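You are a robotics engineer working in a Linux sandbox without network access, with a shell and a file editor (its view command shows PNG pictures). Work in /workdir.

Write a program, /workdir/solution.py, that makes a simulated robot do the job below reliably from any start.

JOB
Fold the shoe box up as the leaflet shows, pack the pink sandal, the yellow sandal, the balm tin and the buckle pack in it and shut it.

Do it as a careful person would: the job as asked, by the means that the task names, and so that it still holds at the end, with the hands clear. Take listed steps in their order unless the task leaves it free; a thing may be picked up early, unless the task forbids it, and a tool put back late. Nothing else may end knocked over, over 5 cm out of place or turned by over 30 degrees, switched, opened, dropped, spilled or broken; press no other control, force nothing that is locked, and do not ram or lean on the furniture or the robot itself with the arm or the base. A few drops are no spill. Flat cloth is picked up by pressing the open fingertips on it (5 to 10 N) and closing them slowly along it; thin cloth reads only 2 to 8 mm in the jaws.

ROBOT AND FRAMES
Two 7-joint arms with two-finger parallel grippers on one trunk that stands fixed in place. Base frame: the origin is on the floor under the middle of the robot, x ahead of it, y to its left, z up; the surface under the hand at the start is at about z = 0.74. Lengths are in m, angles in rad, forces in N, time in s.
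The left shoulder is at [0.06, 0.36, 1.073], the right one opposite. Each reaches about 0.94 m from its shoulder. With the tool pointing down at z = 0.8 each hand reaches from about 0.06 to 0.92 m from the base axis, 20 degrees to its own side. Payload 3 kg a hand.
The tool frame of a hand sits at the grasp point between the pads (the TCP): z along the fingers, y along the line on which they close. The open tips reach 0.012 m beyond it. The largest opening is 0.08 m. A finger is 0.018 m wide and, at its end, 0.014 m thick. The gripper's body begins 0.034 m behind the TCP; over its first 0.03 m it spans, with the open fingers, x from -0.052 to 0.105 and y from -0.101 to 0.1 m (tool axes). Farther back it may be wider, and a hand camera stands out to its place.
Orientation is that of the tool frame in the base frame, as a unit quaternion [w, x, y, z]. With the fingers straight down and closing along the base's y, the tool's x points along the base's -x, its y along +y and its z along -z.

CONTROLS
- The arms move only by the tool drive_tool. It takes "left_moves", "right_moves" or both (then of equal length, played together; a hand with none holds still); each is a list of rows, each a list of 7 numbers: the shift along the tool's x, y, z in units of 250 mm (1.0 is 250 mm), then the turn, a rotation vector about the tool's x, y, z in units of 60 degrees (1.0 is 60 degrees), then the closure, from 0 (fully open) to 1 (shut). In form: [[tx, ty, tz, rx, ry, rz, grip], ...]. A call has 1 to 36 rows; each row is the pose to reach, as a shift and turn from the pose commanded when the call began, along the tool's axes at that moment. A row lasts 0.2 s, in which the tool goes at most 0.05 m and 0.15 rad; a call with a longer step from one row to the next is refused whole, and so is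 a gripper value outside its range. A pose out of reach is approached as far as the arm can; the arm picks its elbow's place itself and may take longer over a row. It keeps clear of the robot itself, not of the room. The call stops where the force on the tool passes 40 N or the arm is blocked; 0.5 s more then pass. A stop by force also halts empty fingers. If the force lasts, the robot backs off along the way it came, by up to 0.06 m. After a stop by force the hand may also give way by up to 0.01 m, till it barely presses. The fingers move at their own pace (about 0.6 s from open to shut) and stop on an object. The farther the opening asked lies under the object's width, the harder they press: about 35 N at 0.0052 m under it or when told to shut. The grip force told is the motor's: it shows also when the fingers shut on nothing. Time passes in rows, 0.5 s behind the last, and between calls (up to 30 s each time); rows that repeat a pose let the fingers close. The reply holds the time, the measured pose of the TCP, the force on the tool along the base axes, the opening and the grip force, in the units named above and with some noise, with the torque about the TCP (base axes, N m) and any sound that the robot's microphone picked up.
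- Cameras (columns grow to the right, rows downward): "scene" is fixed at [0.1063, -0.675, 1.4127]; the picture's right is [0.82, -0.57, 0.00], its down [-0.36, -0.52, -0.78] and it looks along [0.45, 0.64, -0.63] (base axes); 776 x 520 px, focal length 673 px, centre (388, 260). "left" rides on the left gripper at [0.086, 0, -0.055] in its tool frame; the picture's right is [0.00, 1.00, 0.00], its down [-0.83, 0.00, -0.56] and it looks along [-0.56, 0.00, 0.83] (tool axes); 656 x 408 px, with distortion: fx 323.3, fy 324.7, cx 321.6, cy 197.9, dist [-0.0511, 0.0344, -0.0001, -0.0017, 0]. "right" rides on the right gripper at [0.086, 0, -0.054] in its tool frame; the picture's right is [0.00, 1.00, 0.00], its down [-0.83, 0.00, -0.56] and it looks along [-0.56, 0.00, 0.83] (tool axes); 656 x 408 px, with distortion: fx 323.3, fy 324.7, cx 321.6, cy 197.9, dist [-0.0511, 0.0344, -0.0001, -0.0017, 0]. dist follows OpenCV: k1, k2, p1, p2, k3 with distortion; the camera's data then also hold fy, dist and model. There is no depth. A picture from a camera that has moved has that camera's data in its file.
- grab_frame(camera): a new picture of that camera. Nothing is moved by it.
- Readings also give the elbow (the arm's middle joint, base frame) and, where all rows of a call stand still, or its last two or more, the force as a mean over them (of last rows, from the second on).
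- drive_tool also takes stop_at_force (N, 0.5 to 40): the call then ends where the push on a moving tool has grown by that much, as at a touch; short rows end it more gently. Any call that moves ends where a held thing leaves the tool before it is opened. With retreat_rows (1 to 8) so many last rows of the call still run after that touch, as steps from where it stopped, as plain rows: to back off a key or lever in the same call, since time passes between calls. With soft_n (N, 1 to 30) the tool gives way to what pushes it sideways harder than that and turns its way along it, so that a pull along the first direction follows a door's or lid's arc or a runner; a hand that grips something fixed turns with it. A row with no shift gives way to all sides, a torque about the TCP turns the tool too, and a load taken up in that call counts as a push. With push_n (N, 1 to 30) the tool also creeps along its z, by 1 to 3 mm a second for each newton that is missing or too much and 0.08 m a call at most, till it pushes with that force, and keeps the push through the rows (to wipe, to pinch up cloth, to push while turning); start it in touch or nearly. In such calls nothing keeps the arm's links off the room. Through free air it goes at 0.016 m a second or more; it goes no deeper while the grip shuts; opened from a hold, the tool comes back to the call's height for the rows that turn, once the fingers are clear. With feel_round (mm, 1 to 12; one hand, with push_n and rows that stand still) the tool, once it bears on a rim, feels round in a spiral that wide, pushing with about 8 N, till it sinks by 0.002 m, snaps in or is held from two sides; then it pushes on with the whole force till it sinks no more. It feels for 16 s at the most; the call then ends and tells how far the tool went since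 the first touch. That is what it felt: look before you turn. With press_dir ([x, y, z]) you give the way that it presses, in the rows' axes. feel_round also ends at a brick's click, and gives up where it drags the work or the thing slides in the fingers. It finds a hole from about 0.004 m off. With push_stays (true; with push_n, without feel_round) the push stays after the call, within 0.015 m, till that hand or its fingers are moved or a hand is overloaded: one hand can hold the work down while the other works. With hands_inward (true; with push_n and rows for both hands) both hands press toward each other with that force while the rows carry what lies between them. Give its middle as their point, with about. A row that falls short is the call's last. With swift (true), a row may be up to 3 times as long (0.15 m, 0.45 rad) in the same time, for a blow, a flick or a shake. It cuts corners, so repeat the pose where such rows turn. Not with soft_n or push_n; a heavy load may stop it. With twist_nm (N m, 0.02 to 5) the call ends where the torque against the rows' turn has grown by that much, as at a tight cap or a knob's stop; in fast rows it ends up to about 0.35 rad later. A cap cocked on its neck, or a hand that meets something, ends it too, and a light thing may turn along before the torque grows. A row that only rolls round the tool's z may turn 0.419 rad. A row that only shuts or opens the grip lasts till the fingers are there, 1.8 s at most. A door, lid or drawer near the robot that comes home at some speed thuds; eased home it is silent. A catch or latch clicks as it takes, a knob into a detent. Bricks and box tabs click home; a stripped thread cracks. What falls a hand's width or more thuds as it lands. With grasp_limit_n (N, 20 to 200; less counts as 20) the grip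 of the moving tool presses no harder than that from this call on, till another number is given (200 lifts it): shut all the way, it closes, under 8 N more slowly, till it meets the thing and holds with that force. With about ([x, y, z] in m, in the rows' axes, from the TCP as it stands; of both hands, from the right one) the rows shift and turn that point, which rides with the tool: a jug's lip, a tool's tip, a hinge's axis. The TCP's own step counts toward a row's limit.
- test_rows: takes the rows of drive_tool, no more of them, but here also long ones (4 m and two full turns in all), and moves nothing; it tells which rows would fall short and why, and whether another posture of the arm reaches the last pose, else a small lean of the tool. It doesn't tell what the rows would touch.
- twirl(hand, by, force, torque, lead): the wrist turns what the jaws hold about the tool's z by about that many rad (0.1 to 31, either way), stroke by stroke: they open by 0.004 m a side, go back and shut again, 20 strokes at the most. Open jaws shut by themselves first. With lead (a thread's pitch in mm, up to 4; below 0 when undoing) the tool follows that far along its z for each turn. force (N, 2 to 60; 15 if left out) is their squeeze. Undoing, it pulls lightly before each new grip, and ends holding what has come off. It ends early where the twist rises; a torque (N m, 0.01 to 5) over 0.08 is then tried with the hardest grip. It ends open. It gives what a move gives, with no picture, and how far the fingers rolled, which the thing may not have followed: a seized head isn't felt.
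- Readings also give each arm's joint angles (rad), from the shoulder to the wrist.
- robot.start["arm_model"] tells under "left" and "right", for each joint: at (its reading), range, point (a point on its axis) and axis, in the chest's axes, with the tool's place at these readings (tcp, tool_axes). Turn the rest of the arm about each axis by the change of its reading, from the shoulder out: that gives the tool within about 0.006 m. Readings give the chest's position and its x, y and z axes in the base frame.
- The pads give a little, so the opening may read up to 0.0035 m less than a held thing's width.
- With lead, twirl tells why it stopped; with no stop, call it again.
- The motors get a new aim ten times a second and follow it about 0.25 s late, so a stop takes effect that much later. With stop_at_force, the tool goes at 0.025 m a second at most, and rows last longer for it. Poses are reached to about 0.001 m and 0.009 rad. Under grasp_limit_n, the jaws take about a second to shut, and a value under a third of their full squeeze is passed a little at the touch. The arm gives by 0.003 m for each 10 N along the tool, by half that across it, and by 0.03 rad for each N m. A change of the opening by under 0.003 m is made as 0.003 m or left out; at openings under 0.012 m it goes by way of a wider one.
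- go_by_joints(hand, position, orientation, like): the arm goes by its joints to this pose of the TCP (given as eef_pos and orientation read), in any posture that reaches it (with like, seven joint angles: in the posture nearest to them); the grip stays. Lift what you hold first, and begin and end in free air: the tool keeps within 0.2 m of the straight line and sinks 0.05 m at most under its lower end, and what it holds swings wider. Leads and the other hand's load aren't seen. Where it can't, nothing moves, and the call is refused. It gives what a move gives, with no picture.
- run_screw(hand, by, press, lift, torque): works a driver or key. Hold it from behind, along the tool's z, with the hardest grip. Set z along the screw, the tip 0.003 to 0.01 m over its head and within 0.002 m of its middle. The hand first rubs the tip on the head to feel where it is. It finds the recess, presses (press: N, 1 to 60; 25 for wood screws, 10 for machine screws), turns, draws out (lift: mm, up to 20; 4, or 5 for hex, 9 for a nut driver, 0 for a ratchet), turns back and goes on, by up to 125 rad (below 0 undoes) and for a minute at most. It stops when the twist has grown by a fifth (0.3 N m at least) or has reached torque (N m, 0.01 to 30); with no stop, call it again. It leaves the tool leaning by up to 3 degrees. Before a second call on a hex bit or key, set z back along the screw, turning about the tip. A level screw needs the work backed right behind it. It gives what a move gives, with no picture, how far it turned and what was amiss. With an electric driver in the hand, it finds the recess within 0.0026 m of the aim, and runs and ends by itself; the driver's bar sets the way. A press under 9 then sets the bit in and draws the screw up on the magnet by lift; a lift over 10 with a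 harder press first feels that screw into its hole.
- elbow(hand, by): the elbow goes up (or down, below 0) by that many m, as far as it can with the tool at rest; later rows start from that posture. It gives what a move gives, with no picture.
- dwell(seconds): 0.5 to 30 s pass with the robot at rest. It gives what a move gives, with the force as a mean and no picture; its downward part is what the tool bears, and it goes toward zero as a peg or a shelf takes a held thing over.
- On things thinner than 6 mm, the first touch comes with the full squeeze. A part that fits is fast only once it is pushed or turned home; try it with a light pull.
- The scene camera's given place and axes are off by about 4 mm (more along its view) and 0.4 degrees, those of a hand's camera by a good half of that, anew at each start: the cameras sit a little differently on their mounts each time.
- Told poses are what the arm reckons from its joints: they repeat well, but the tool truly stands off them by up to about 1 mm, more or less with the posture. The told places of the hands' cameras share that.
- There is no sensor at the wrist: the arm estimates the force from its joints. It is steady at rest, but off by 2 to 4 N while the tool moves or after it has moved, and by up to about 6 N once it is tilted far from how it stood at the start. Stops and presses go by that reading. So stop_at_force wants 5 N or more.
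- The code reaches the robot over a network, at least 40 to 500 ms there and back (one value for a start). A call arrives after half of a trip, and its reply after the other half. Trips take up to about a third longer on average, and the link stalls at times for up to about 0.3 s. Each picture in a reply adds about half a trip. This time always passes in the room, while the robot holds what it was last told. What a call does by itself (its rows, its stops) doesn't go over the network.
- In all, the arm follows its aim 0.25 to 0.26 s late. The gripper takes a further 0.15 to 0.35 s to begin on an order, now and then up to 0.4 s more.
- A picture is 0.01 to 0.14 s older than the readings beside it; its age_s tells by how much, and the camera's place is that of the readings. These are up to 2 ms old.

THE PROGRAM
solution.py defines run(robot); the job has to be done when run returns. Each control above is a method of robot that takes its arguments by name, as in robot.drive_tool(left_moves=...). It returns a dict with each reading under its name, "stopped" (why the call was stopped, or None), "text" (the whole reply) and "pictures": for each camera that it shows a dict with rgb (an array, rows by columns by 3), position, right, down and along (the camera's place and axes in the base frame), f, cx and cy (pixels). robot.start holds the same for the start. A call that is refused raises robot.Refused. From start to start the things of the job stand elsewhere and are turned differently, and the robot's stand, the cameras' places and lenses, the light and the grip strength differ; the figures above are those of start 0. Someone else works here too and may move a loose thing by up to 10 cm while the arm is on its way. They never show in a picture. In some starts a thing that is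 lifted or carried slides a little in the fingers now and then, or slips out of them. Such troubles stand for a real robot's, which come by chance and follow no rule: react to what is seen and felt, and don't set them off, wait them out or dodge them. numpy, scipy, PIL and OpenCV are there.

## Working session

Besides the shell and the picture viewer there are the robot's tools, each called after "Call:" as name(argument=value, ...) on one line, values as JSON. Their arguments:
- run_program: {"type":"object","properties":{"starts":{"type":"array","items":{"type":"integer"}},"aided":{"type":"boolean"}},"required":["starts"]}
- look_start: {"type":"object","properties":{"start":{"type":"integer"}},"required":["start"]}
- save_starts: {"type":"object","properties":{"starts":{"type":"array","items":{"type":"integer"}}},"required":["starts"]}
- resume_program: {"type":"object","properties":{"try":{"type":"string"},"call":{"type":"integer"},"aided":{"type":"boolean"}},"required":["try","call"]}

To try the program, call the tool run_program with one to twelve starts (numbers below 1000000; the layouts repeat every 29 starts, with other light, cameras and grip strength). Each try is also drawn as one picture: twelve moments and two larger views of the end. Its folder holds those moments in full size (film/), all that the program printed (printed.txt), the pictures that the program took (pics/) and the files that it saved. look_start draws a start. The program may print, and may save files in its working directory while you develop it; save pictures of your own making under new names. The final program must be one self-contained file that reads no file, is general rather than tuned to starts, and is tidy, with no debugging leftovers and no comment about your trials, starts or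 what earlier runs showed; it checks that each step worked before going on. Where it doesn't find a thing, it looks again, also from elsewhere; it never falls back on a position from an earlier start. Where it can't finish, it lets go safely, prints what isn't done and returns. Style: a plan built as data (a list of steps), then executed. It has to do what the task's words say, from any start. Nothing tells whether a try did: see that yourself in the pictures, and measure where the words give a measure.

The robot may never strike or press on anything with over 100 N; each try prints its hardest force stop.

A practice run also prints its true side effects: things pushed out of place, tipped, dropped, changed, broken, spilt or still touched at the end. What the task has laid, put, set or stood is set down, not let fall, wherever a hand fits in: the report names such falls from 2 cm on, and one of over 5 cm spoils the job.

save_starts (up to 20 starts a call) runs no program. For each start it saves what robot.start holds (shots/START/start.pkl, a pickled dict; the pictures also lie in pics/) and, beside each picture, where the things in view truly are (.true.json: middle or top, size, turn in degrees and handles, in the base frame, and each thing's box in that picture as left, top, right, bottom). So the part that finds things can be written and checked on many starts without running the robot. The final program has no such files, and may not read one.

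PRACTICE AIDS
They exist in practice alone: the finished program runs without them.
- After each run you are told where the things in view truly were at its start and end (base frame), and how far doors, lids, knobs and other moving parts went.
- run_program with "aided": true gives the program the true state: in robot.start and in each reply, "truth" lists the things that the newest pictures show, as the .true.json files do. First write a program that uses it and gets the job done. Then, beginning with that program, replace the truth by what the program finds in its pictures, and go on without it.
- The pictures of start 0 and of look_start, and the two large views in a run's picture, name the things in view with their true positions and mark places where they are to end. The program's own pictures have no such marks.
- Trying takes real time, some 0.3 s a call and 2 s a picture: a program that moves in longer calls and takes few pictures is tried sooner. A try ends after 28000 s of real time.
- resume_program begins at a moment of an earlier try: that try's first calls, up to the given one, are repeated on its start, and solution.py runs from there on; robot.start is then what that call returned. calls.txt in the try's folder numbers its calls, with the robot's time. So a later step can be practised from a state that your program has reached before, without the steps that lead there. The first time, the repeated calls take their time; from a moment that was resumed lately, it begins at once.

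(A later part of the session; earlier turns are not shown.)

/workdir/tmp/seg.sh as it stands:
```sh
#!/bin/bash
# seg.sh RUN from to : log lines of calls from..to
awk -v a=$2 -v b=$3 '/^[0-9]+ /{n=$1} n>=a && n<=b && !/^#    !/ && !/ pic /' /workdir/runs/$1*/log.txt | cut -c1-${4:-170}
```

```bash
cd /workdir && grep -n "^# 2[0-4] " runs/090_start51/log.txt | head; tmp/seg.sh 090_start51 400 447 220; echo; tmp/seg.sh 090_start57 458 500 220
```

```text
457:# 20 @385 825s raise the back wall and the lid
477:# 21 @402 875s pack the pink sandal
504:# 22 @424 918s pack the yellow sandal
526:# 23 @443 959s make room between the sandals
400 872s raise_lid:1392 | l [0. 77.2 239.7] F[-0.4 -1.6 -1.8] g30.4 | r [-0.5 -306.2 135.9] F[-0.4 0.9 0.4] g69.8 | q[-0.5 0.5 1. 1.9 -0.5 1. 0.7] [-0.1 0.4 0.2 2.1 0.9 0.8 -2.2]
401 875s raise_lid:1392 | l [-0.3 159.3 239.7] F[0.9 -0.7 -0.4] g80.0 | r [-1. -306.1 136.1] F[0.4 0.8 0.1] g69.8 | q[-0.9 0.6 1.3 2. -0.7 1.1 -0.9] [-0.1 0.4 0.2 2.1 0.9 0.8 -2.2]
#    402 look51 d[-0.2  0.5] 0.2 err [-0.9  1.6] -0.3 bw=39(43) lid=10(10) fbe=92 nbe=93
# 21 @402 875s pack the pink sandal
403 878s put_in_box:1649 | l [-0.8 159.1 229.2] F[0.8 -1.1 1. ] g80.0 | r [-1.6 -306.7 136.1] F[0.4 0.9 0.1] g69.8 | q[-0.9 0.6 1.2 2. -0.7 1.1 -0.9] [-0.1 0.4 0.2 2.1 0.9 0.8 -2.2]
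#    404 look52 d[ 0.2 -0.6] -0.0 err [-0.7  1. ] -0.3
405 880s take_posture:777 | l [-0.9 159.8 299.7] F[-0.8 -1.1 0. ] g80.0 | r [-1.4 -306. 136. ] F[0.4 0.6 -0.3] g69.8 | q[-1. 0.6 1.4 1.9 -0.6 1.2 -0.9] [-0.1 0.4 0.2 2.1 0.9 0.8 -2.2]
406 884s take_posture:777 | l [-102.4 284.6 340.3] F[1. -2.2 2.2] g80.0 | r [-1.6 -306. 136. ] F[1.1 0.8 0.9] g69.8 | q[-2. 0.5 2.1 2.3 -0.4 1.2 0.3] [-0.1 0.4 0.2 2.1 0.9 0.8 -2.2]
407 888s take_posture:779 | l [-101.7 285.6 339.9] F[0. -1.8 2.7] g80.0 | r [-1.6 -306.1 136.1] F[0.3 0.5 0.6] g69.8 | q[-0. -0.2 0. 2.3 0. 1.1 -0. ] [-0.1 0.4 0.2 2.1 0.9 0.8 -2.2]
408 890s locate:1532 | l [-15.8 322.7 200.1] F[-0.6 -1.5 0.2] g80.0 | r [-1.5 -306.2 136.2] F[0.6 1. 0.6] g69.8 | q[-0. 0.2 -0. 2.1 0. 0.8 -0.1] [-0.1 0.4 0.2 2.1 0.9 0.8 -2.2]
410 892s pick:1548 | l [-17.7 320.5 120. ] F[-0.8 -3.7 1.1] g80.0 | r [-1.5 -306.3 136.1] F[1.1 0.8 0.9] g69.8 | q[0. 0.4 -0.1 2.2 0. 0.6 0.2] [-0.1 0.4 0.2 2.1 0.9 0.8 -2.2]
412 894s pick:1556 | l [-17.3 323.5 55.4] F[-0.9 -1.3 0.4] g67.9 | r [-1.6 -306.2 136.1] F[0.2 0.6 0.7] g69.8 | q[-0. 0.5 -0.1 2.1 0.1 0.5 0.2] [-0.1 0.4 0.2 2.1 0.9 0.8 -2.2]
413 896s pick:1557 | l [-17.2 322.8 20.1] F[0.3 -2.6 0.1] g67.9 | r [-1.6 -306.1 136.2] F[0.2 0.7 0.6] g69.8 | q[-0. 0.6 -0. 2.1 0.1 0.4 0.2] [-0.1 0.4 0.2 2.1 0.9 0.8 -2.2]
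414 899s pick:1559 | l [-17.4 322.8 20.2] F[-0.1 -2.2 0.2] g36.7 | r [-1.6 -306.1 136.1] F[0.3 0.8 0.5] g69.8 | q[-0. 0.6 -0. 2.1 0.1 0.4 0.2] [-0.1 0.4 0.2 2.1 0.9 0.8 -2.2]
415 904s set_down:1575 | l [49.1 -5.3 58. ] F[0.1 -3.8 0.3] g36.4 | r [-1.7 -306.1 136.2] F[0.5 0.9 0. ] g69.8 | q[0.2 0.8 0.3 1.6 -0.3 0.8 -0.9] [-0.1 0.4 0.2 2.1 0.9 0.8 -2.2]
416 907s set_down:1577 | l [49.2 -4.8 22.8] F[-0.8 -1.1 -0.7] g36.3 | r [-1.6 -306.1 136.1] F[0.5 0.9 -0.1] g69.8 | q[0.2 0.9 0.3 1.6 -0.3 0.7 -0.9] [-0.1 0.4 0.2 2.1 0.9 0.8 -2.2]
417 908s set_down:1580 | l [49.3 -4.7 22.8] F[-0.8 -0.9 -0.4] g41.7 | r [-1.6 -306.1 136.1] F[0.6 1. -0.1] g69.8 | q[0.2 0.9 0.3 1.6 -0.3 0.7 -0.9] [-0.1 0.4 0.2 2.1 0.9 0.8 -2.2]
418 909s set_down:1581 | l [49.1 -4.8 110.5] F[1.3 -0.5 0.3] g41.5 | r [-1.5 -306.1 136. ] F[0.6 0.8 -0.5] g69.8 | q[0.1 0.7 0.3 1.6 -0.3 0.8 -1. ] [-0.1 0.4 0.2 2.1 0.9 0.8 -2.2]
419 911s lies_in_box:1641 | l [49.2 -4.9 110.1] F[1.3 -0.9 0.3] g41.5 | r [-2. -306.3 224. ] F[0.2 0.6 0.5] g69.8 | q[0.1 0.7 0.3 1.6 -0.3 0.8 -1. ] [-0.1 0.3 0.2 2.1 0.8 0.9 -2. ]
420 914s lies_in_box:1641 | l [49.2 -4.8 110.3] F[0.6 -1. 0.6] g41.5 | r [0. -279.6 224.1] F[0.8 1.6 0.1] g79.6 | q[0.1 0.7 0.3 1.6 -0.3 0.8 -1. ] [0.2 0.3 0.1 2. -0. 0.9 -1.3]
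421 915s lies_in_box:1642 | l [49.4 -4.3 224. ] F[0.3 -1.8 -0.7] g41.5 | r [0.2 -279.5 223.9] F[1.4 1.2 -0.1] g79.6 | q[0.1 0.6 0.4 1.6 -0.2 1. -1. ] [0.2 0.3 0.1 2. -0. 0.9 -1.3]
422 918s lies_in_box:1642 | l [-25. -0.1 224.5] F[0.2 0.4 -1.4] g79.8 | r [-0.5 -280. 223.4] F[1.1 0.7 -0.7] g79.6 | q[0.3 0.3 0.2 1.9 -0.1 0.9 0.5] [0.2 0.3 0.1 2. -0. 0.9 -1.3]
   ! heard: thud
#    424 peek56 over pink sandal pink[ 9. 29.]
# 22 @424 918s pack the yellow sandal
425 922s put_in_box:1649 | l [-0.4 159.9 224.9] F[0.2 -3.2 -1.1] g79.8 | r [-0.5 -279.9 223.5] F[0.9 0.6 -0.7] g79.6 | q[-0.1 0.3 0.3 2. -0.1 0.9 -1.3] [0.2 0.3 0.1 2. -0. 0.9 -1.3]
#    426 look57 d[-0.3  3.6] 0.5 err [-0.   0.6] 0.1
427 926s locate:1532 | l [1.5 156.2 224.5] F[0.2 -2.2 -0.6] g79.8 | r [-122.4 -436. 199.7] F[0.5 -0.1 0.5] g79.6 | q[-0.1 0.3 0.3 2. -0.1 0.9 -1.3] [0.1 -0.1 -0.1 2.5 -0. 0.7 0. ]
429 929s pick:1548 | l [1.4 156.1 224.6] F[0.4 -2.1 -0.5] g79.8 | r [-122.2 -435.7 120.1] F[0.6 -0.6 -0.2] g79.6 | q[-0.1 0.3 0.3 2. -0.1 0.9 -1.3] [0.1 0.1 -0.1 2.5 0. 0.5 0.6]
431 931s pick:1556 | l [1.3 156.2 224.6] F[0.1 -1.7 -0.6] g79.8 | r [-121.8 -439.3 55.2] F[0.2 1.2 0.5] g68.1 | q[-0.1 0.3 0.3 2. -0.1 0.9 -1.3] [0.1 0.3 -0.1 2.5 0.1 0.3 0.6]
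432 934s pick:1557 | l [1.4 156.2 224.6] F[0.2 -1.7 -0.7] g79.8 | r [-122. -439.4 20.3] F[0.5 0.5 0.4] g68.1 | q[-0.1 0.3 0.3 2. -0.1 0.9 -1.3] [0.1 0.4 -0.1 2.5 0.1 0.2 0.6]
433 936s pick:1559 | l [1.4 156.2 224.5] F[0.2 -1.7 -0.7] g79.8 | r [-122. -439.4 20.4] F[0.7 0.5 0.4] g37.6 | q[-0.1 0.3 0.3 2. -0.1 0.9 -1.3] [0.1 0.4 -0.1 2.5 0.1 0.2 0.6]
434 938s put_in_box:1652 | l [-0.9 269.5 223.9] F[-0.7 1.4 -0.4] g79.8 | r [-122. -439.2 20.4] F[0.3 0.8 0.4] g37.2 | q[-0.2 0.2 0.2 2.1 -0.1 0.9 -1.5] [0.1 0.4 -0.1 2.5 0.1 0.2 0.6]
435 946s set_down:1575 | l [-1. 269.5 224. ] F[0.1 -0.9 -1.1] g79.8 | r [-49.7 -2.8 57.1] F[-0.6 0.6 -0.3] g37.0 | q[-0.2 0.2 0.2 2.1 -0.1 0.9 -1.5] [0.5 0.8 0.2 1.6 -0.2 0.7 -0.8]
436 948s set_down:1577 | l [-0.9 269.5 223.9] F[0.2 -0.9 -1.3] g79.8 | r [-49.4 -2.9 23. ] F[1.1 2.2 1.5] g37.2 | q[-0.2 0.2 0.2 2.1 -0.1 0.9 -1.5] [0.5 0.9 0.2 1.6 -0.2 0.7 -0.8]
437 950s set_down:1580 | l [-0.8 269.5 223.9] F[0.3 -1. -1.3] g79.8 | r [-49.5 -3.1 21.1] F[0.9 0.4 -0.3] g43.2 | q[-0.2 0.2 0.2 2.1 -0.1 0.9 -1.5] [0.5 0.9 0.2 1.6 -0.2 0.7 -0.8]
438 951s set_down:1581 | l [-0.9 269.4 223.9] F[0.1 -0.8 -1.1] g79.8 | r [-49.1 -3.4 110. ] F[1. 1.6 0.4] g43.2 | q[-0.2 0.2 0.2 2.1 -0.1 0.9 -1.5] [0.5 0.7 0.2 1.7 -0.2 0.8 -0.8]
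439 952s lies_in_box:1641 | l [-0.7 269.4 223.8] F[-0.1 -1.2 -0.5] g79.8 | r [-49.5 -3.6 223.7] F[1.3 0.2 -0.4] g43.2 | q[-0.2 0.2 0.2 2.1 -0.1 0.9 -1.5] [0.5 0.5 0.3 1.6 -0.2 1. -0.8]
440 956s lies_in_box:1641 | l [-0.9 269.5 223.9] F[-0.1 -1.4 -0.6] g79.8 | r [1. -278.7 224. ] F[1. 1.2 -0.8] g80.0 | q[-0.2 0.2 0.2 2.1 -0.1 0.9 -1.5] [0.1 0.3 0.2 2. -0.1 0.9 -1.3]
441 959s lies_in_box:1642 | l [-24.7 -0.3 223.9] F[1.5 -2. 1.5] g79.8 | r [1.4 -278.7 224.3] F[0.9 1.3 -0.8] g80.0 | q[0.3 0.3 0.2 1.9 -0.1 0.9 0.5] [0.1 0.3 0.2 2. -0.1 0.9 -1.3]
#    443 peek61 over yellow sandal pink[ 9. 29.] yell[-50.  -6.]
# 23 @443 959s make room between the sandals
444 963s part_sandals:1671 | l [-0.6 159.7 224.4] F[1.7 -1. -0.1] g79.8 | r [1.4 -278.5 224.3] F[1.4 1.1 -0.5] g80.0 | q[-0.1 0.3 0.3 2. -0.1 0.9 -1.3] [0.1 0.3 0.2 2. -0.1 0.9 -1.3]
#    445 look62 d[0.1 0.1] -0.2 err [0.  0.7] -0.0
446 967s part_sandals:1672 | l [0.1 -5.8 100.4] F[-0.4 -0.8 1.8] g0.0 | r [2.2 -278.7 224.3] F[0.7 0.6 -0.6] g80.0 | q[0.2 0.6 0.3 1.8 -0.3 0.7 -0.9] [0.1 0.3 0.2 2. -0.1 0.9 -1.3]
447 968s part_sandals:1673 | l [-0.1 -6. 64.6] F[0.5 -0.8 -0.7] g0.0 | r [2.3 -278.7 224.4] F[1.4 0.4 -0.8] g80.0 | q[0.2 0.7 0.3 1.8 -0.3 0.7 -0.9] [0.1 0.3 0.2 2. -0.1 0.9 -1.3]
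   ! stopped in row 4 (left hand): the force on the tool passed its limit at 40 N (the readings are from after the stop); the commanded pose is now the measured one
# >> make room between the sandals: stopped in row 4 (left hand): the force on the tool passed its limit at 40 N (the readings are from after the stop); the commanded pose is now the measured one

458 939s raise_lid:1392 | l [0.1 77.5 238.7] F[-0. -0.3 0.3] g30.6 | r [-0. -306.9 136.3] F[1.4 3.1 -1.3] g68.9 | q[-0.8 -0.2 1.2 2.4 0.2 0.8 0.3] [0.6 0.2 -0.5 2.4 1.1 0.9 -2.4]
459 942s raise_lid:1392 | l [-0.7 160.2 238.7] F[-0.9 -1.8 -0.1] g80.1 | r [-0.2 -306.8 136.4] F[0.9 3.2 -1.2] g68.9 | q[-0.5 -0.2 0.8 2.5 0.2 0.8 -1.4] [0.6 0.2 -0.5 2.4 1.1 0.9 -2.4]
#    460 look69 d[ 1.5 -1. ] 0.5 err [-0.7 -0.1] -0.2 bw=41(43) lid=5(10) fbe=92 nbe=93
# 21 @460 942s pack the pink sandal
461 944s put_in_box:1649 | l [0. 160. 224.1] F[-0.7 -1.1 1.7] g80.1 | r [-4.1 -305.9 136.5] F[0.7 2.8 -1.3] g68.9 | q[-0.5 -0.2 0.8 2.5 0.2 0.8 -1.4] [0.6 0.2 -0.5 2.4 1.1 0.9 -2.4]
#    462 look70 d[-0.3  0.2] -0.1 err [-1.   0.1] -0.3
463 948s locate:1532 | l [104.9 326.4 200.8] F[-0.1 -0.2 0.5] g80.1 | r [-3.5 -306.1 136.5] F[0.7 2.1 -1.7] g68.9 | q[-0.8 0.2 0.7 2.3 -0.2 0.8 0. ] [0.6 0.2 -0.5 2.4 1.1 0.9 -2.4]
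465 950s pick:1548 | l [105.9 326.8 119.1] F[-1.3 0.4 0.6] g80.1 | r [-3.4 -306.1 136.5] F[0.8 2. -1.8] g68.9 | q[-0.7 0.4 0.6 2.3 -0.4 0.6 0.1] [0.6 0.2 -0.5 2.4 1.1 0.9 -2.4]
467 952s pick:1556 | l [106.3 324.8 53.5] F[-0.3 0.7 0.3] g68.0 | r [-3.4 -306. 136.5] F[0.4 2.3 -1.3] g68.9 | q[-0.6 0.5 0.5 2.2 -0.5 0.5 0.2] [0.6 0.2 -0.5 2.4 1.1 0.9 -2.4]
468 955s pick:1557 | l [106.2 324.3 19. ] F[1.1 -0.2 0.3] g68.0 | r [-3.4 -306.1 136.4] F[0.5 2.1 -1.3] g68.9 | q[-0.6 0.6 0.4 2.2 -0.6 0.4 0.3] [0.6 0.2 -0.5 2.4 1.1 0.9 -2.4]
469 956s pick:1559 | l [106.3 324.2 19.1] F[1. 0.1 0.6] g37.4 | r [-3.4 -306.1 136.4] F[0.4 2.3 -1.3] g68.9 | q[-0.6 0.6 0.4 2.2 -0.6 0.4 0.3] [0.6 0.2 -0.5 2.4 1.1 0.9 -2.4]
470 958s set_down:1575 | l [103.4 309.7 104.6] F[-0.7 0.3 0.4] g0.0 | r [-3.4 -305.6 136.6] F[0.2 2.1 -1. ] g68.9 | q[-0.7 0.4 0.6 2.3 -0.4 0.6 0.1] [0.6 0.2 -0.5 2.4 1.1 0.9 -2.4]
   ! stopped in row 5 (left hand): the held thing left the tool; the commanded pose is now the measured one
# >> pack the pink sandal: the pink sandal has slipped out of the jaws
471 959s withdraw:960 | l [103.6 309.6 104.6] F[-1. 0.5 0.4] g0.0 | r [-3.7 -306.2 221.9] F[0.2 1.9 -0.9] g68.9 | q[-0.7 0.4 0.6 2.3 -0.4 0.6 0.1] [0.6 -0. -0.5 2.5 0.9 0.9 -2.2]
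472 961s withdraw:960 | l [103.8 309.9 221.6] F[-0.6 -1. 1.1] g0.0 | r [-3.6 -306.2 222. ] F[-0.4 2.3 -1. ] g68.9 | q[-0.8 0.1 0.7 2.2 -0.1 0.8 -0.1] [0.6 -0. -0.5 2.5 0.9 0.9 -2.2]
473 964s withdraw:964 | l [0.5 159.5 222.2] F[-1.1 -0.1 -0.7] g80.1 | r [-0.1 -280.4 223. ] F[0.5 -1.7 -1.2] g78.8 | q[-0.6 -0.2 0.9 2.5 0.2 0.8 -1.4] [0.7 -0. -0.3 2.4 -0. 0.8 -1.3]
474 965s lies_in_box:1641 | l [0.6 159.6 222.1] F[-0.9 -0.1 -0.7] g80.1 | r [-0.2 -280.4 223. ] F[0.4 -1.5 -1.2] g78.8 | q[-0.6 -0.2 0.9 2.5 0.2 0.8 -1.4] [0.7 -0. -0.3 2.4 -0. 0.8 -1.3]
475 968s lies_in_box:1642 | l [-24.2 -0.2 222.2] F[-0.1 1.3 -0.3] g80.1 | r [-0.2 -280.4 223. ] F[0.1 -1.1 -0.7] g78.8 | q[-0.7 0.1 1.3 2.3 -0.1 0.8 0.7] [0.7 -0. -0.3 2.4 -0. 0.8 -1.3]
477 972s put_in_box:1649 | l [0.7 159.6 222. ] F[-1.9 -0.9 -1.1] g80.1 | r [0. -280.6 222.9] F[0.3 -0.1 -1.2] g78.8 | q[-0.6 -0.2 0.9 2.5 0.2 0.8 -1.4] [0.7 -0. -0.3 2.4 -0. 0.8 -1.3]
#    478 look74 d[ 0.4 -0. ] 0.2 err [-0.5  0. ] -0.1
479 976s locate:1532 | l [107.1 325.4 200.3] F[-2.9 -0.8 1.1] g80.1 | r [-1.5 -280.7 223. ] F[0.4 -0.1 -0.9] g78.8 | q[-0.8 0.2 0.8 2.2 -0.2 0.8 0.1] [0.7 -0. -0.3 2.4 -0. 0.8 -1.3]
481 978s pick:1548 | l [109.2 331.6 119.6] F[-0.1 0.1 1. ] g80.1 | r [-1.3 -280.7 222.9] F[0.4 -0.2 -0.9] g78.8 | q[-0.8 0.4 0.7 2.2 -0.4 0.6 -0. ] [0.7 -0. -0.3 2.4 -0. 0.8 -1.3]
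483 980s pick:1556 | l [110. 328.9 55. ] F[-0.2 -0.6 1.8] g68.0 | r [-1.4 -280.7 223. ] F[0.4 0.6 -0.7] g78.8 | q[-0.7 0.6 0.5 2.2 -0.6 0.5 0.1] [0.7 -0. -0.3 2.4 -0. 0.8 -1.3]
484 982s pick:1557 | l [110.2 328.7 19.6] F[-0.3 -0.6 0.9] g68.0 | r [-1.3 -280.6 222.9] F[0.6 0.6 -0.7] g78.8 | q[-0.6 0.6 0.5 2.2 -0.6 0.5 0.1] [0.7 -0. -0.3 2.4 -0. 0.8 -1.3]
485 984s pick:1559 | l [110.2 328.8 19.7] F[-0.2 -0.5 1.2] g37.4 | r [-1.3 -280.6 222.9] F[0.6 0.8 -0.7] g78.8 | q[-0.6 0.6 0.5 2.2 -0.6 0.5 0.1] [0.7 -0. -0.3 2.4 -0. 0.8 -1.3]
486 988s set_down:1575 | l [48.1 -5.4 56.7] F[-1.5 -0. 2. ] g37.2 | r [-1.3 -280.7 223. ] F[0.9 0.9 -0.5] g78.8 | q[-0.3 0.7 0.8 2.1 -0.8 0.7 -0.4] [0.7 -0. -0.3 2.4 -0. 0.8 -1.3]
487 991s set_down:1577 | l [48.6 -5.4 22.7] F[-0.6 -0.1 3.8] g37.2 | r [-1.3 -280.7 222.9] F[0.7 1. -0.4] g78.8 | q[-0.2 0.8 0.7 2. -0.9 0.6 -0.4] [0.7 -0. -0.3 2.4 -0. 0.8 -1.3]
488 992s set_down:1580 | l [48.8 -5.4 21.7] F[0.9 -0.5 1.8] g43.1 | r [-1.3 -280.6 222.9] F[0.7 1. -0.5] g78.8 | q[-0.2 0.8 0.7 2. -0.9 0.6 -0.4] [0.7 -0. -0.3 2.4 -0. 0.8 -1.3]
489 994s set_down:1581 | l [48.4 -4.7 110.4] F[-0.1 -0.1 0.2] g40.3 | r [-1.4 -280.6 222.9] F[0.8 0.8 -0.6] g78.8 | q[-0.4 0.6 0.9 2.1 -0.7 0.8 -0.5] [0.7 -0. -0.3 2.4 -0. 0.8 -1.3]
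490 995s lies_in_box:1641 | l [48.6 -4.9 110.5] F[0.5 -0.2 -0.2] g43.1 | r [-0.4 -280.5 221.5] F[0.9 0.7 -0.4] g78.8 | q[-0.4 0.6 0.9 2.1 -0.7 0.8 -0.5] [0.7 -0. -0.3 2.4 -0. 0.7 -1.3]
491 996s lies_in_box:1642 | l [48.5 -4.8 222.2] F[1.3 0.5 -0.1] g43.1 | r [-0.4 -280.6 221.5] F[0.8 0.5 -0.6] g78.8 | q[-0.6 0.4 1.1 2.1 -0.5 0.9 -0.6] [0.7 -0. -0.3 2.4 -0. 0.7 -1.3]
492 999s lies_in_box:1642 | l [-23.9 -0.6 222.3] F[-0.2 0. 1. ] g80.1 | r [-0.5 -280.5 221.5] F[0.6 0.4 -0.7] g78.8 | q[-0.4 0.1 1. 2.3 -0.1 0.8 0.7] [0.7 -0. -0.3 2.4 -0. 0.7 -1.3]
#    494 peek78 over pink sandal pink[49.7 -7.6]
# 22 @494 999s pack the yellow sandal
495 1003s put_in_box:1649 | l [-0.9 160.6 221.8] F[-1.3 -0.8 0.6] g80.1 | r [-0.5 -280.5 221.6] F[-0.2 0.1 -0.5] g78.8 | q[-0.5 -0.2 0.8 2.5 0.2 0.8 -1.4] [0.7 -0. -0.3 2.4 -0. 0.7 -1.3]
#    496 look79 d[-0.4 -0.2] 0.1 err [-0.9 -0.1] -0.1
497 1008s locate:1532 | l [-0.1 160. 221.4] F[0.2 -0.7 0.8] g80.1 | r [-122.7 -459.7 199.3] F[0.9 -0.2 0.4] g78.8 | q[-0.5 -0.2 0.8 2.5 0.2 0.8 -1.4] [0.2 -0.4 -0.3 2.9 -0.2 0.7 0.1]
499 1009s survey_views:894 | l [0.3 160.2 339.9] F[-1.1 -1. 0.3] g80.1 | r [-123.8 -459.9 339.3] F[0.1 -0.2 -0.9] g78.8 | q[-0.4 -0.4 0.7 2.4 0.3 1.1 -1.4] [0.2 -0.7 -0.3 2.7 -0.2 1.1 0.1]
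500 1013s survey_views:894 | l [-84.1 187.3 390.1] F[-0.8 -1. 0.6] g80.1 | r [-109.9 -331.5 390.8] F[0.7 0.1 -0.9] g78.8 | q[-0.7 -0.5 0.8 2.2 0.3 1.7 -0.1] [0.4 -0.3 -0.1 2.2 0.1 1.7 0.2]
```

```bash
cd /workdir && tmp/seg.sh 090_start57 10 60 200; cat runs/090_start57/notes.txt | head -20 | cut -c1-200
```

```text
#    box [476.8  96.6 -25.5] work [498.  80.   0.] edge 298 margin 30
# 1 @10 12s make room for folding
11 26s locate:1532 | l [-57.7 308.6 200. ] F[-0. -1.3 -0.6] g80.1 | r [0.6 -282.5 190.2] F[0.5 0.3 0.2] g80.1 | q[0.1 0.1 -0.2 2.4 0. 0.7 -0.1] [0.5 -0.3 0.1 2.8 0. 0.6 -0.6]
13 28s pick:1548 | l [-56.8 307.9 119.8] F[-0.2 -0.8 2.2] g80.1 | r [0.9 -282.4 190.1] F[0.3 0.8 0.5] g80.1 | q[0.1 0.2 -0.2 2.4 0.1 0.5 0.1] [0.5 -0.3 0.1 2.8 0. 0.6 -0.6]
15 30s pick:1556 | l [-54.7 308.2 54.9] F[-0.8 0.5 1.2] g68.0 | r [0.9 -282.4 190. ] F[0.7 0.7 0.3] g80.1 | q[0.1 0.4 -0.1 2.4 0.2 0.4 0.1] [0.5 -0.3 0.1 2.8 0. 0.6 -0.6]
16 33s pick:1557 | l [-54.4 308.1 19.7] F[-0.3 -1.7 0.1] g68.0 | r [0.9 -282.3 190. ] F[0.8 0.6 0.4] g80.1 | q[0.1 0.5 -0.1 2.3 0.2 0.3 0. ] [0.5 -0.3 0.1 2.8 0. 0.6 -0.6]
17 35s pick:1559 | l [-54.5 308.1 19.8] F[-0.4 -1.6 0.3] g37.6 | r [0.9 -282.3 190.1] F[0.8 0.7 0.4] g80.1 | q[0.1 0.5 -0.1 2.3 0.2 0.3 0. ] [0.5 -0.3 0.1 2.8 0. 0.6 -0.6]
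18 36s set_down:1575 | l [-60.4 320.7 54.4] F[1. -1.3 0.7] g37.6 | r [0.8 -282.2 190.1] F[0.3 0.9 0.4] g80.1 | q[0. 0.4 -0.1 2.4 0.1 0.4 -0.2] [0.5 -0.3 0.1 2.8 0. 0.6 -0.6]
19 39s set_down:1577 | l [-60. 321.1 19.6] F[0.3 0.5 3. ] g37.6 | r [0.9 -282.4 190.1] F[0.5 0.8 0.6] g80.1 | q[-0. 0.5 -0.1 2.3 0.1 0.3 -0.2] [0.5 -0.3 0.1 2.8 0. 0.6 -0.6]
20 40s set_down:1580 | l [-60. 321.1 18.5] F[-0. 0.5 0.5] g42.9 | r [0.9 -282.3 190.1] F[0.4 0.8 0.5] g80.1 | q[-0. 0.5 -0.1 2.3 0.1 0.3 -0.2] [0.5 -0.3 0.1 2.8 0. 0.6 -0.6]
21 41s set_down:1581 | l [-60.9 320.9 109.7] F[0.8 0.3 -0.7] g42.7 | r [0.8 -282.2 189.9] F[0.8 1.3 0.4] g80.1 | q[0. 0.3 -0.1 2.4 0.1 0.5 -0.1] [0.5 -0.3 0.1 2.8 0. 0.6 -0.6]
22 43s locate:1532 | l [-60.6 321.4 200.6] F[0.2 -0.1 0.4] g80.1 | r [0.6 -282.4 189.9] F[1.1 1.3 0.2] g80.1 | q[0. 0.1 -0.1 2.4 0. 0.7 -0.1] [0.5 -0.3 0.1 2.8 0. 0.6 -0.6]
24 46s locate:1532 | l [-60.5 321.3 200.2] F[-0.2 0.6 0. ] g80.1 | r [129.3 -447.5 200. ] F[0.5 -0.1 -0.4] g80.1 | q[0. 0.1 -0.1 2.4 0. 0.7 -0.1] [0. -0.4 -0. 2.9 -0. 0.7 0. ]
26 50s pick:1548 | l [-60.6 321.4 200.3] F[-0.3 0.1 1.1] g80.1 | r [128.8 -445.7 119.9] F[0.1 -0.9 0.3] g80.1 | q[0. 0.1 -0.1 2.4 0. 0.7 -0.1] [0.3 -0.1 -0.3 2.9 -0.1 0.4 -1.4]
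28 52s pick:1556 | l [-60.7 321.3 200.3] F[0.4 0.1 0.7] g80.1 | r [125.2 -447.1 54.7] F[-0.1 -0.6 -0.1] g68.0 | q[0. 0.1 -0.1 2.4 0. 0.7 -0.1] [0.3 0.1 -0.2 2.9 0.2 0.1 -1.6]
29 54s pick:1557 | l [-60.4 321.2 200.3] F[0.3 0.4 0.9] g80.1 | r [125.5 -446.4 19.6] F[0.4 -0.1 0. ] g68.0 | q[0. 0.1 -0.1 2.4 0. 0.7 -0.1] [0.1 0.3 -0. 2.8 0.4 0. -1.7]
30 56s pick:1559 | l [-60.6 321.3 200.3] F[0.1 0.2 1.2] g80.1 | r [125.4 -446.4 19.5] F[0.4 -0.1 -0.1] g35.6 | q[0. 0.1 -0.1 2.4 0. 0.7 -0.1] [0.1 0.3 -0. 2.8 0.4 0. -1.7]
31 58s set_down:1575 | l [-60.4 321.1 200.3] F[0.5 -0.4 1.5] g80.1 | r [142.9 -468.7 53.9] F[0.4 -0. 0.1] g35.6 | q[0. 0.1 -0.1 2.4 0. 0.7 -0.1] [0.3 0.2 -0.2 2.9 0.3 0.1 -1.7]
32 61s set_down:1577 | l [-60.6 321.3 200.3] F[0.3 -1.3 1.3] g80.1 | r [142.4 -468.6 19.4] F[0.3 -0.1 -0.1] g35.6 | q[0. 0.1 -0.1 2.4 0. 0.7 -0.1] [0.1 0.3 -0. 2.8 0.4 0. -1.8]
33 62s set_down:1580 | l [-60.6 321.3 200.3] F[0.5 -1.2 1.4] g80.1 | r [142.4 -468.5 19.4] F[0.3 -0.1 0.1] g41.1 | q[0. 0.1 -0.1 2.4 0. 0.7 -0.1] [0.1 0.3 -0. 2.8 0.4 0. -1.8]
34 64s set_down:1581 | l [-60.3 321.4 200.1] F[0.3 -0.4 0.5] g80.1 | r [142.1 -468.1 109.3] F[-0.1 -0.3 -0.4] g40.7 | q[0. 0.1 -0.1 2.4 0. 0.7 -0.1] [0.4 -0.1 -0.5 2.9 -0.1 0.3 -1.4]
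35 67s locate:1532 | l [-60.4 321.1 200.3] F[0.8 -0.4 1.1] g80.1 | r [142.2 -469.2 199.6] F[0.5 -0.3 0.2] g79.6 | q[0. 0.1 -0.1 2.4 0. 0.7 -0.1] [0.1 -0.4 -0.2 2.9 -0.1 0.7 -0. ]
37 69s survey_views:894 | l [-60.7 321.3 340.4] F[0.7 0.6 1.3] g80.1 | r [141.5 -469.3 339.7] F[0.8 -0.3 -0.3] g79.6 | q[0. -0.1 -0.1 2.2 -0. 1.1 -0.1] [0.1 -0.7 -0.1 2.7 -0.1 1.1 -0. ]
38 71s survey_views:894 | l [-46.5 37.2 420.6] F[-0.4 -0.5 1.2] g80.1 | r [81.1 -234.6 420.5] F[0.5 -1.5 -0.2] g79.6 | q[0.3 -0.2 0.2 2. 0.1 1.6 0.4] [0.3 -0.2 0.2 2. 0.1 1.6 0.4]
41 74s survey_views:894 | l [-46.6 292.5 380.3] F[-0.6 0.4 2.3] g80.1 | r [279.3 -395.8 380.3] F[1.2 -0.6 0.1] g79.6 | q[0. -0.1 -0.1 2. -0. 1.4 -0. ] [0.1 -0.1 -0.1 2. -0. 1.4 -0. ]
44 79s survey_views:894 | l [-209.2 215. 341.1] F[-1.3 -2.3 0.4] g80.1 | r [117.3 -471.2 339.1] F[0.3 -0.4 -0.5] g79.6 | q[0. -0.5 -0.1 2.5 -0. 1.5 -0. ] [0. -0.5 -0.1 2.5 -0. 1.5 -0. ]
47 82s survey_views:894 | l [104.5 207.9 348.5] F[-1.7 0.7 0.1] g80.1 | r [310.3 -224.6 350.3] F[0.5 0.4 0.1] g79.6 | q[0.1 0.2 0.1 1.8 -0. 1.2 0.2] [0.1 0.2 0.1 1.8 -0. 1.2 0.2]
# >> make room for folding: the yellow sandal is not found
50 88s withdraw:964 | l [-0.6 160.3 150.4] F[0.7 -0.9 2.4] g80.1 | r [0.6 -278.6 149.5] F[0.7 -0.3 0.3] g79.6 | q[0. 0.2 0.2 2.4 -0.1 0.6 -1.7] [0.4 -0.2 0.2 2.8 0.1 0.5 -0.6]
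# 2 @50 88s square the blank up
51 90s take_by_ends:1069 | l [-0.4 160.3 150.6] F[0.9 -0.8 2.3] g80.1 | r [0.2 -280.2 150.5] F[0.7 0.3 0.1] g79.6 | q[0. 0.2 0.2 2.4 -0.1 0.6 -1.7] [0.4 -0.2 0.2 2.9 0.1 0.5 -0.6]
#    53 look20 d[-0. -0.] -0.0 err [-1.3 -0. ] 0.5
54 94s take_by_ends:1071 | l [-0.7 154.3 74.7] F[-0.3 0.2 -0.6] g80.1 | r [0.6 -293.6 74.4] F[0.7 -0.9 0.4] g79.6 | q[0.2 0.3 0. 2.4 0.1 0.4 -0.3] [0.2 0.1 0.4 2.9 -0. 0.1 1. ]
55 96s take_by_ends:1072 | l [-0.9 147.2 16.1] F[1.1 -0.7 1.4] g80.1 | r [0.5 -286.9 15.8] F[0.2 0.1 0.3] g79.6 | q[0.2 0.5 0. 2.4 0.1 0.3 -0.3] [0.5 0.3 0.1 2.8 -0.2 -0.1 1.2]
56 97s take_by_ends:1074 | l [-1. 145.4 16.1] F[0.6 0.8 0.5] g80.1 | r [0.7 -284.9 15.6] F[0.1 -0.5 0.5] g79.6 | q[0.2 0.5 0. 2.4 0.1 0.3 -0.3] [0.5 0.3 0.1 2.8 -0.2 -0.1 1.2]
57 98s take_by_ends:1074 | l [-1.2 144.8 16.2] F[0.5 2.7 0.7] g80.1 | r [0.9 -284.8 15.6] F[-0.1 -2.7 1.6] g80.1 | q[0.2 0.5 0. 2.4 0.1 0.3 -0.3] [0.5 0.3 0.1 2.8 -0.2 -0.1 1.2]
58 99s take_by_ends:1074 | l [-1.3 145.1 16.3] F[0.7 4.3 0.6] g80.1 | r [0.1 -284.3 15.6] F[0.2 -4.1 0.3] g80.1 | q[0.2 0.5 0. 2.4 0.1 0.3 -0.3] [0.5 0.3 0.1 2.8 -0.2 -0.1 1.2]
59 104s square_up:1093 | l [-37. 124.4 17.1] F[0.9 1.4 5.3] g80.1 | r [148.8 -261.6 16.9] F[1.2 -0.3 -0.2] g79.9 | q[0.4 0.4 -0. 2.5 0.3 0.2 0.1] [-0. 0.5 0.3 2.5 -0.4 0.2 0.6]
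60 105s square_up:1096 | l [-1. 151.8 17. ] F[-0.5 -3.2 5.1] g79.6 | r [0.4 -283.8 16.8] F[0.9 -0.1 -0.3] g79.6 | q[0.3 0.4 -0. 2.5 0.3 0.2 0. ] [-0. 0.5 0.3 2.5 -0.4 0.2 0.6]
0 @0 0s find the blank and the things
   box [476.8  96.6 -25.5] work [498.  80.   0.] edge 298 margin 30
1 @10 12s make room for folding
>> make room for folding: the yellow sandal is not found
2 @50 88s square the blank up
   53 look20 d[-0. -0.] -0.0 err [-1.3 -0. ] 0.5
   65 look22 d[-14.5  14.2] -9.2 err [-0.5  0.1] -0.2
   68 look24 d[ 0.2 -0.3] 0.0 err [-0.4 -0.2] -0.2
   80 look26 d[0.5 1.1] -0.1 err [-0.5  0.1] -0.1
3 @80 132s prise up the near side
   85 look28 d[-0.4  0.1] -0.0 err [-0.9  0.2] -0.2
   103 look29 d[4.7 2.2] -1.2 err [-1.2  0.4] -0.4 ns=6(5)
   108 look30 d[ 1.5 -0.1] -0.6 err [-0.7  0.2] -0.0 ns=23(21)
4 @109 192s prise up the far side
   112 look31 d[-1.2 -0.9] 0.1 err [-1.   0.4] 0.0
   129 look32 d[-3.1  3.3] 1.3 err [-0.9 -0.2] 0.3 fs=6(6)
   134 look33 d[-0.3  0.7] 0.5 err [-0.3  0.5] -0.2 fs=23(23)
5 @135 240s stand the far side up
   138 look34 d[-0.2 -0.9] -0.1 err [-0.4 -0.3] -0.3
   153 look35 d[-0.8  0.5] 0.2 err [-0.2  0.1] -0.1 fs=91 ffe=-24 fbe=-15(-24)
```

```bash
cd /workdir && grep -n "set_down:158[01]" runs/090_start56/log.txt | cut -c1-150;  grep -n -B1 "heard: thud" runs/090_start56/log.txt | cut -c1-150; cat src/d_things.py
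```

```text
23:20 45s set_down:1580 | l [-163.6 315.4 18.4] F[0.4 0.3 1.8] g52.5 | r [0.5 -279.8 190.6] F[0.8 -1.4 -1.6] g80.1 | q[0.1 0.8 -0.1 1.8 0.2 0.6 -0.6] 
24:21 46s set_down:1581 | l [-164.6 315.4 109.7] F[-1.1 1.4 -1.9] g52.5 | r [0.5 -279.5 190.5] F[1.4 -0.9 -0.9] g80.1 | q[0.2 0.6 -0.2 1.9 0.2 0.7 -0.
551:475 1083s set_down:1580 | l [47.5 -5.3 22.8] F[-2.2 0.4 -0.8] g41.1 | r [-0.9 -304.4 136.1] F[0.7 0.5 -1.3] g68.4 | q[0.3 0.9 0.1 1.5 -0.1 0.7 -1.
552:476 1085s set_down:1581 | l [48.1 -5. 110.9] F[-1.5 0.4 -0.7] g41.1 | r [-1.1 -304.6 136. ] F[0.3 0.6 -1.2] g68.4 | q[0.3 0.7 0.1 1.6 -0.1 0.8 -1.
574:495 1126s set_down:1580 | l [0.7 269.7 214.8] F[-0.9 0.2 -0.3] g80.1 | r [-46. -3.5 23.1] F[0.9 0.1 -0.9] g41.1 | q[0. 0.2 0. 2.1 -0. 0.8 -1.5] [0
575:496 1128s set_down:1581 | l [1. 269.7 214.8] F[-1. 0.6 -0.1] g80.1 | r [-46.1 -3.7 109.7] F[1.5 -1. -0.6] g41.1 | q[0. 0.2 0. 2.1 -0. 0.8 -1.5] [0
616:529 1195s set_down:1580 | l [1.1 -24.6 27.3] F[0.5 0.4 -0.3] g51.5 | r [4.8 -278.9 216.2] F[1.2 -0.5 -0.6] g80.1 | q[0.3 0.8 0.2 1.7 -0.2 0.6 -0.9
617:530 1196s set_down:1581 | l [0.4 -24.4 110. ] F[-0.9 0.8 -1.5] g51.5 | r [4.9 -278.8 216.1] F[1.2 -0.8 -0.8] g80.1 | q[0.3 0.6 0.2 1.8 -0.2 0.8 -0
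637:547 1234s set_down:1580 | l [0.7 161.3 209.1] F[-0.1 0.3 0. ] g77.5 | r [108.4 -365.6 20.2] F[0.7 -0.1 -1.1] g55.4 | q[0.1 0.3 0.2 2.1 -0.1 0.8 -1
638:548 1235s set_down:1581 | l [1. 161.3 208.9] F[-0.4 0.9 -1.1] g77.5 | r [107.5 -365.9 109.5] F[1.6 -1. -1. ] g55.4 | q[0.1 0.3 0.2 2.1 -0.1 0.8 -1
650:560 1264s set_down:1580 | l [-0.5 270.3 207.9] F[1.5 0.8 -2. ] g77.5 | r [-0.9 31.1 21.4] F[0.9 -0.1 -0.7] g39.0 | q[-0.1 0.2 0.1 2.1 -0. 0.8 -1.4
651:561 1265s set_down:1581 | l [-0.3 270.3 207.8] F[1.3 1.5 -0.7] g77.5 | r [-1.9 30.6 109.5] F[0.1 -0.7 -1.8] g39.0 | q[-0.1 0.2 0.1 2.1 -0. 0.8 -1.


# ---------------------------------------------------------------------------------------------------- the things

@dataclass
class Shape:
    """How a thing looks, in its own frame: x along it, z up from the table."""
    size: tuple         # length, width, height
    level: float        # the height at which most of its colour lies
    turns: int          # how many headings a search has to try
    enough: float       # the likeness from which on a find is believed
    patches: dict       # for each of its colours polygons in space, each with its strength in that colour

    def footprint(self, pose):
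        return placed(pose, rectangle(-0.5, 0.5, -0.5, 0.5) * self.size[:2])


def ribbon(points, across, strength=1.0):
    return [(vec(a, b, b + across, a + across), strength) for a, b in zip(points, points[1:])]


def sandal_shape(colour):
    half_turn = np.linspace(0, 180, 8)
    middle_strap = [vec(-7, -3 + 17.5 * cos(a), 8 + 25 * sin(a)) for a in half_turn]
    toe_strap = [vec(22, -1 + 21 * cos(a), 8 + 19 * sin(a)) for a in half_turn]
    patches = ribbon(middle_strap, 15 * X) + ribbon(toe_strap, 18 * X)
    for radius in (15, 17.5):
        heel = [vec(-43 - radius * sin(a), -3 + radius * cos(a), 28) for a in half_turn]
        patches += ribbon([heel[0] + 20 * X, *heel, heel[-1] + 20 * X], 11 * Z)
    for y in (13, -19):
        patches += ribbon([vec(-35, y, 8), vec(-35, y, 28)], 12 * X)
    sole = [(-61, -3), (-55, 9), (-42, 15), (-8, 14), (24, 22), (42, 20), (55, 11), (61, -1),
            (55, -13), (42, -21), (22, -24), (-8, -21), (-42, -21), (-55, -15), (-61, -3)]
    rim = ribbon([vec(x, y, 4) for x, y in sole], 4 * Z, 0.5)
    return Shape((122, 48, 39), 25, 24, 0.7, {colour: rim + patches})


def tin_shape():
    rim, label = (vec(*[(radius * cos(a), radius * sin(a), 21) for a in range(0, 360, 15)]) for radius in (24, 20.5))
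    return Shape((48, 48, 21), 21, 1, 0.58, {'white': [(rim, 1.0), (label, 0.3)], 'cream': [(rim, -0.7), (label, 0.8)]})


def pack_shape():
    faces = [(rectangle(-25.5, 25.5, -16.5, 16.5), 1.0), (rectangle(-14.5, -3.5, 0, 12), 0.2), (rectangle(3.5, 14.5, 0, 12), 0.2)]
    patches = [(np.c_[corners, [22] * 4], strength) for corners, strength in faces]
    return Shape((52, 34, 22), 22, 24, 0.7, {'white': patches})


SHAPES = {'pink sandal': sandal_shape('pink'), 'yellow sandal': sandal_shape('yellow'),
          'balm tin': tin_shape(), 'buckle pack': pack_shape()}
RIVALS = {'balm tin': 'buckle pack', 'buckle pack': 'balm tin'}


def drawn(shape, colour, pose, chart, view=None):
    """One colour of the shape on a chart at its level, as the view would show it or as seen from straight above."""
    image = np.zeros(chart.shape, np.float32)
    corners = placed(pose, np.vstack([polygon for polygon, _ in shape.patches[colour]]))
    cells = np.round(chart.cells(view.shadow(corners, shape.level) if view else corners) * 16).astype(np.int32)
    for polygon, strength in shape.patches[colour]:
        cv2.fillConvexPoly(image, cells[:len(polygon)], strength, shift=4)
        cells = cells[len(polygon):]
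    return cv2.GaussianBlur(image, (0, 0), 1.5 / chart.cell)


def seen(shape, colour, chart, view):
    return cv2.GaussianBlur(view.charted(view.colours[colour], chart, shape.level), (0, 0), 0.9 / chart.cell)


def match(shape, view, pose):
    """Refines a thing's pose in a view; also gives the likeness, at most 1."""
    chart = Chart.around(pose, shape.size[0] * 0.5 + 35, 0.8)
    plain = 'white' in shape.patches
    window = chart.paint([shape.footprint(pose)], 9 if plain else 30)
    layers = {colour: seen(shape, colour, chart, view)[window] for colour in shape.patches}

    def likeness(colour, values):
        a, b = (layer - layer.mean() for layer in (layers[colour], drawn(shape, colour, values, chart, view)[window]))
        return (a @ b) / np.sqrt((a @ a + 0.002 * a.size) * (b @ b) + 1e-9)

    pose, lowest = descend(lambda values: -np.mean([likeness(colour, values) for colour in layers]),
                           pose, (3, 3, 6 * (shape.turns > 1)), 4)
    distance = chart.distance(chart.paint([shape.footprint(pose)]))
    standing_free = view.charted(view.table | view.teal, chart, shape.level)[(distance > 8) & (distance < 22)].mean()
    return pose, -lowest * min(1, standing_free + (0.2 if plain else 0.35))


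def candidates(shape, view, chart, count):
    """The likeliest poses of a shape within the chart, each with its likeness."""
    patch = Chart.around((0, 0), shape.size[0] * 0.55 + 6, chart.cell)
    area = patch.shape[0] * patch.shape[1]
    yaws = np.arange(shape.turns) * 360 / shape.turns
    scores = [0] * shape.turns
    for colour in shape.patches:
        layer = seen(shape, colour, chart, view)
        mean, square = (cv2.matchTemplate(image, np.ones(patch.shape, np.float32), cv2.TM_CCORR) for image in (layer, layer ** 2))
        spread = np.sqrt(np.maximum(square - mean ** 2 / area, 0) + 0.002 * area)
        for k, yaw in enumerate(yaws):
            template = drawn(shape, colour, (0, 0, yaw), patch)
            template -= template.mean()
            scores[k] += cv2.matchTemplate(layer, template / np.linalg.norm(template), cv2.TM_CCORR) / spread
    guesses = []
    for _ in range(count):
        k, row, column = np.unravel_index(np.argmax(scores), np.shape(scores))
        guesses.append((*(chart.corner + ((column, row) + patch.cells((0, 0))) * chart.cell), yaws[k]))
        cv2.circle(scores[k], (int(column), int(row)), int(30 / chart.cell), -1, -1)
    return [match(shape, view, pose) for pose in guesses]


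def spot(name, views, chart, leniency=0):
    """The pose of a thing within the chart, or None; what looks more like its rival does not count."""
    found = [(pose, likeness, view) for view in views for pose, likeness in candidates(SHAPES[name], view, chart, 4)]
    for pose, likeness, view in sorted(found, key=lambda candidate: -candidate[1]):
        if likeness > SHAPES[name].enough - leniency:
            if name not in RIVALS or likeness > candidates(SHAPES[RIVALS[name]], view, Chart.around(pose, 50, 2), 1)[0][1]:
                return pose
    return None


# ---------------------------------------------------------------------------------------------------- the table

ROOM = Chart(100, 1000, -700, 700, 2)
REACH = 770
SHOULDER = {'left': vec(60, 360), 'right': vec(60, -360)}
KEEP_CLEAR = [rectangle(-182, 182, -285, 165), rectangle(-115, 115, -338, 200), rectangle(-40, 40, -450, 290)]
NEEDS_TABLE = vec((-170, 52), (-158, -248))
NEEDS_ROOM = vec((160, 150), (205, 90), (205, 40), (205, -10), (205, -60), (205, -110), (192, -215), (192, -280))


class Table:
    """The table top as a survey shows it: its near edge, what stands on it for good, and where it is bare."""

    def __init__(self, views, covered):
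        x, y = np.moveaxis(ROOM.points, 2, 0)
        seen = np.max([view.charted(view.table, ROOM) for view in views], axis=0) > 0.5
        seen = cv2.morphologyEx(seen.astype(np.uint8), cv2.MORPH_CLOSE, np.ones((2, 2), np.uint8))
        seen = cv2.morphologyEx(seen, cv2.MORPH_OPEN, np.ones((5, 5), np.uint8)) > 0
        self.edge = np.percentile(x[0, seen[np.abs(y[:, 0]) < 450].argmax(1)], 30)
        ground = (seen | ROOM.paint(covered, 6)) & (x >= self.edge)
        fixed = (~ground & (x > self.edge + 10) & (y < 460)).astype(np.uint8)
        fixed = cv2.morphologyEx(fixed, cv2.MORPH_OPEN, np.ones((11, 11), np.uint8)) > 0
        self.room = ROOM.distance(fixed) - ROOM.distance(~fixed)
        self.inland = ROOM.distance(fixed | (x < self.edge) | (~ground & (y >= 460)))
        self.leaflet_x = x[fixed & (x > self.edge + 250) & (np.abs(y) < 300)].min()

    def margin(self, pose):
        """The room to spare for the hands, between the table's edge and the leaflet, with the blank at this pose."""
        return min(placed(pose, NEEDS_TABLE)[:, 0].min() - self.edge, ROOM.read(self.room, placed(pose, NEEDS_ROOM)).min())

    def work_pose(self, obstacles, cramped_y):
        """The best pose of the blank for folding it, sparing the obstacles (polygons) where that costs little.

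        On a table close to the robot the blank belongs at cramped_y, away from the shoulder of the folding arm."""
        def merit(pose):
            in_the_way = sum(overlap(polygon, work_zone(pose)) for polygon in obstacles)
            return (min(self.margin(pose), 12) - 2 * in_the_way - 0.25 * abs(pose[2]) - 0.02 * abs(pose[0] - 500)
                    - 0.2 * abs(pose[1] - np.interp(pose[0], [375, 420], [cramped_y, 80])))

        return vec(*max(((x, y, yaw) for x in np.arange(self.edge + 160, self.edge + 290, 4)
                         for y in range(48, 113, 8) for yaw in range(-8, 9, 2)), key=merit))


def work_zone(pose):
    return [placed(pose, polygon) for polygon in KEEP_CLEAR]


def overlap(polygon, others):
    """Whether a convex polygon meets any of the other convex polygons."""
    return any(cv2.intersectConvexConvex(np.float32(polygon), np.float32(other))[0] > 0 for other in others)
```

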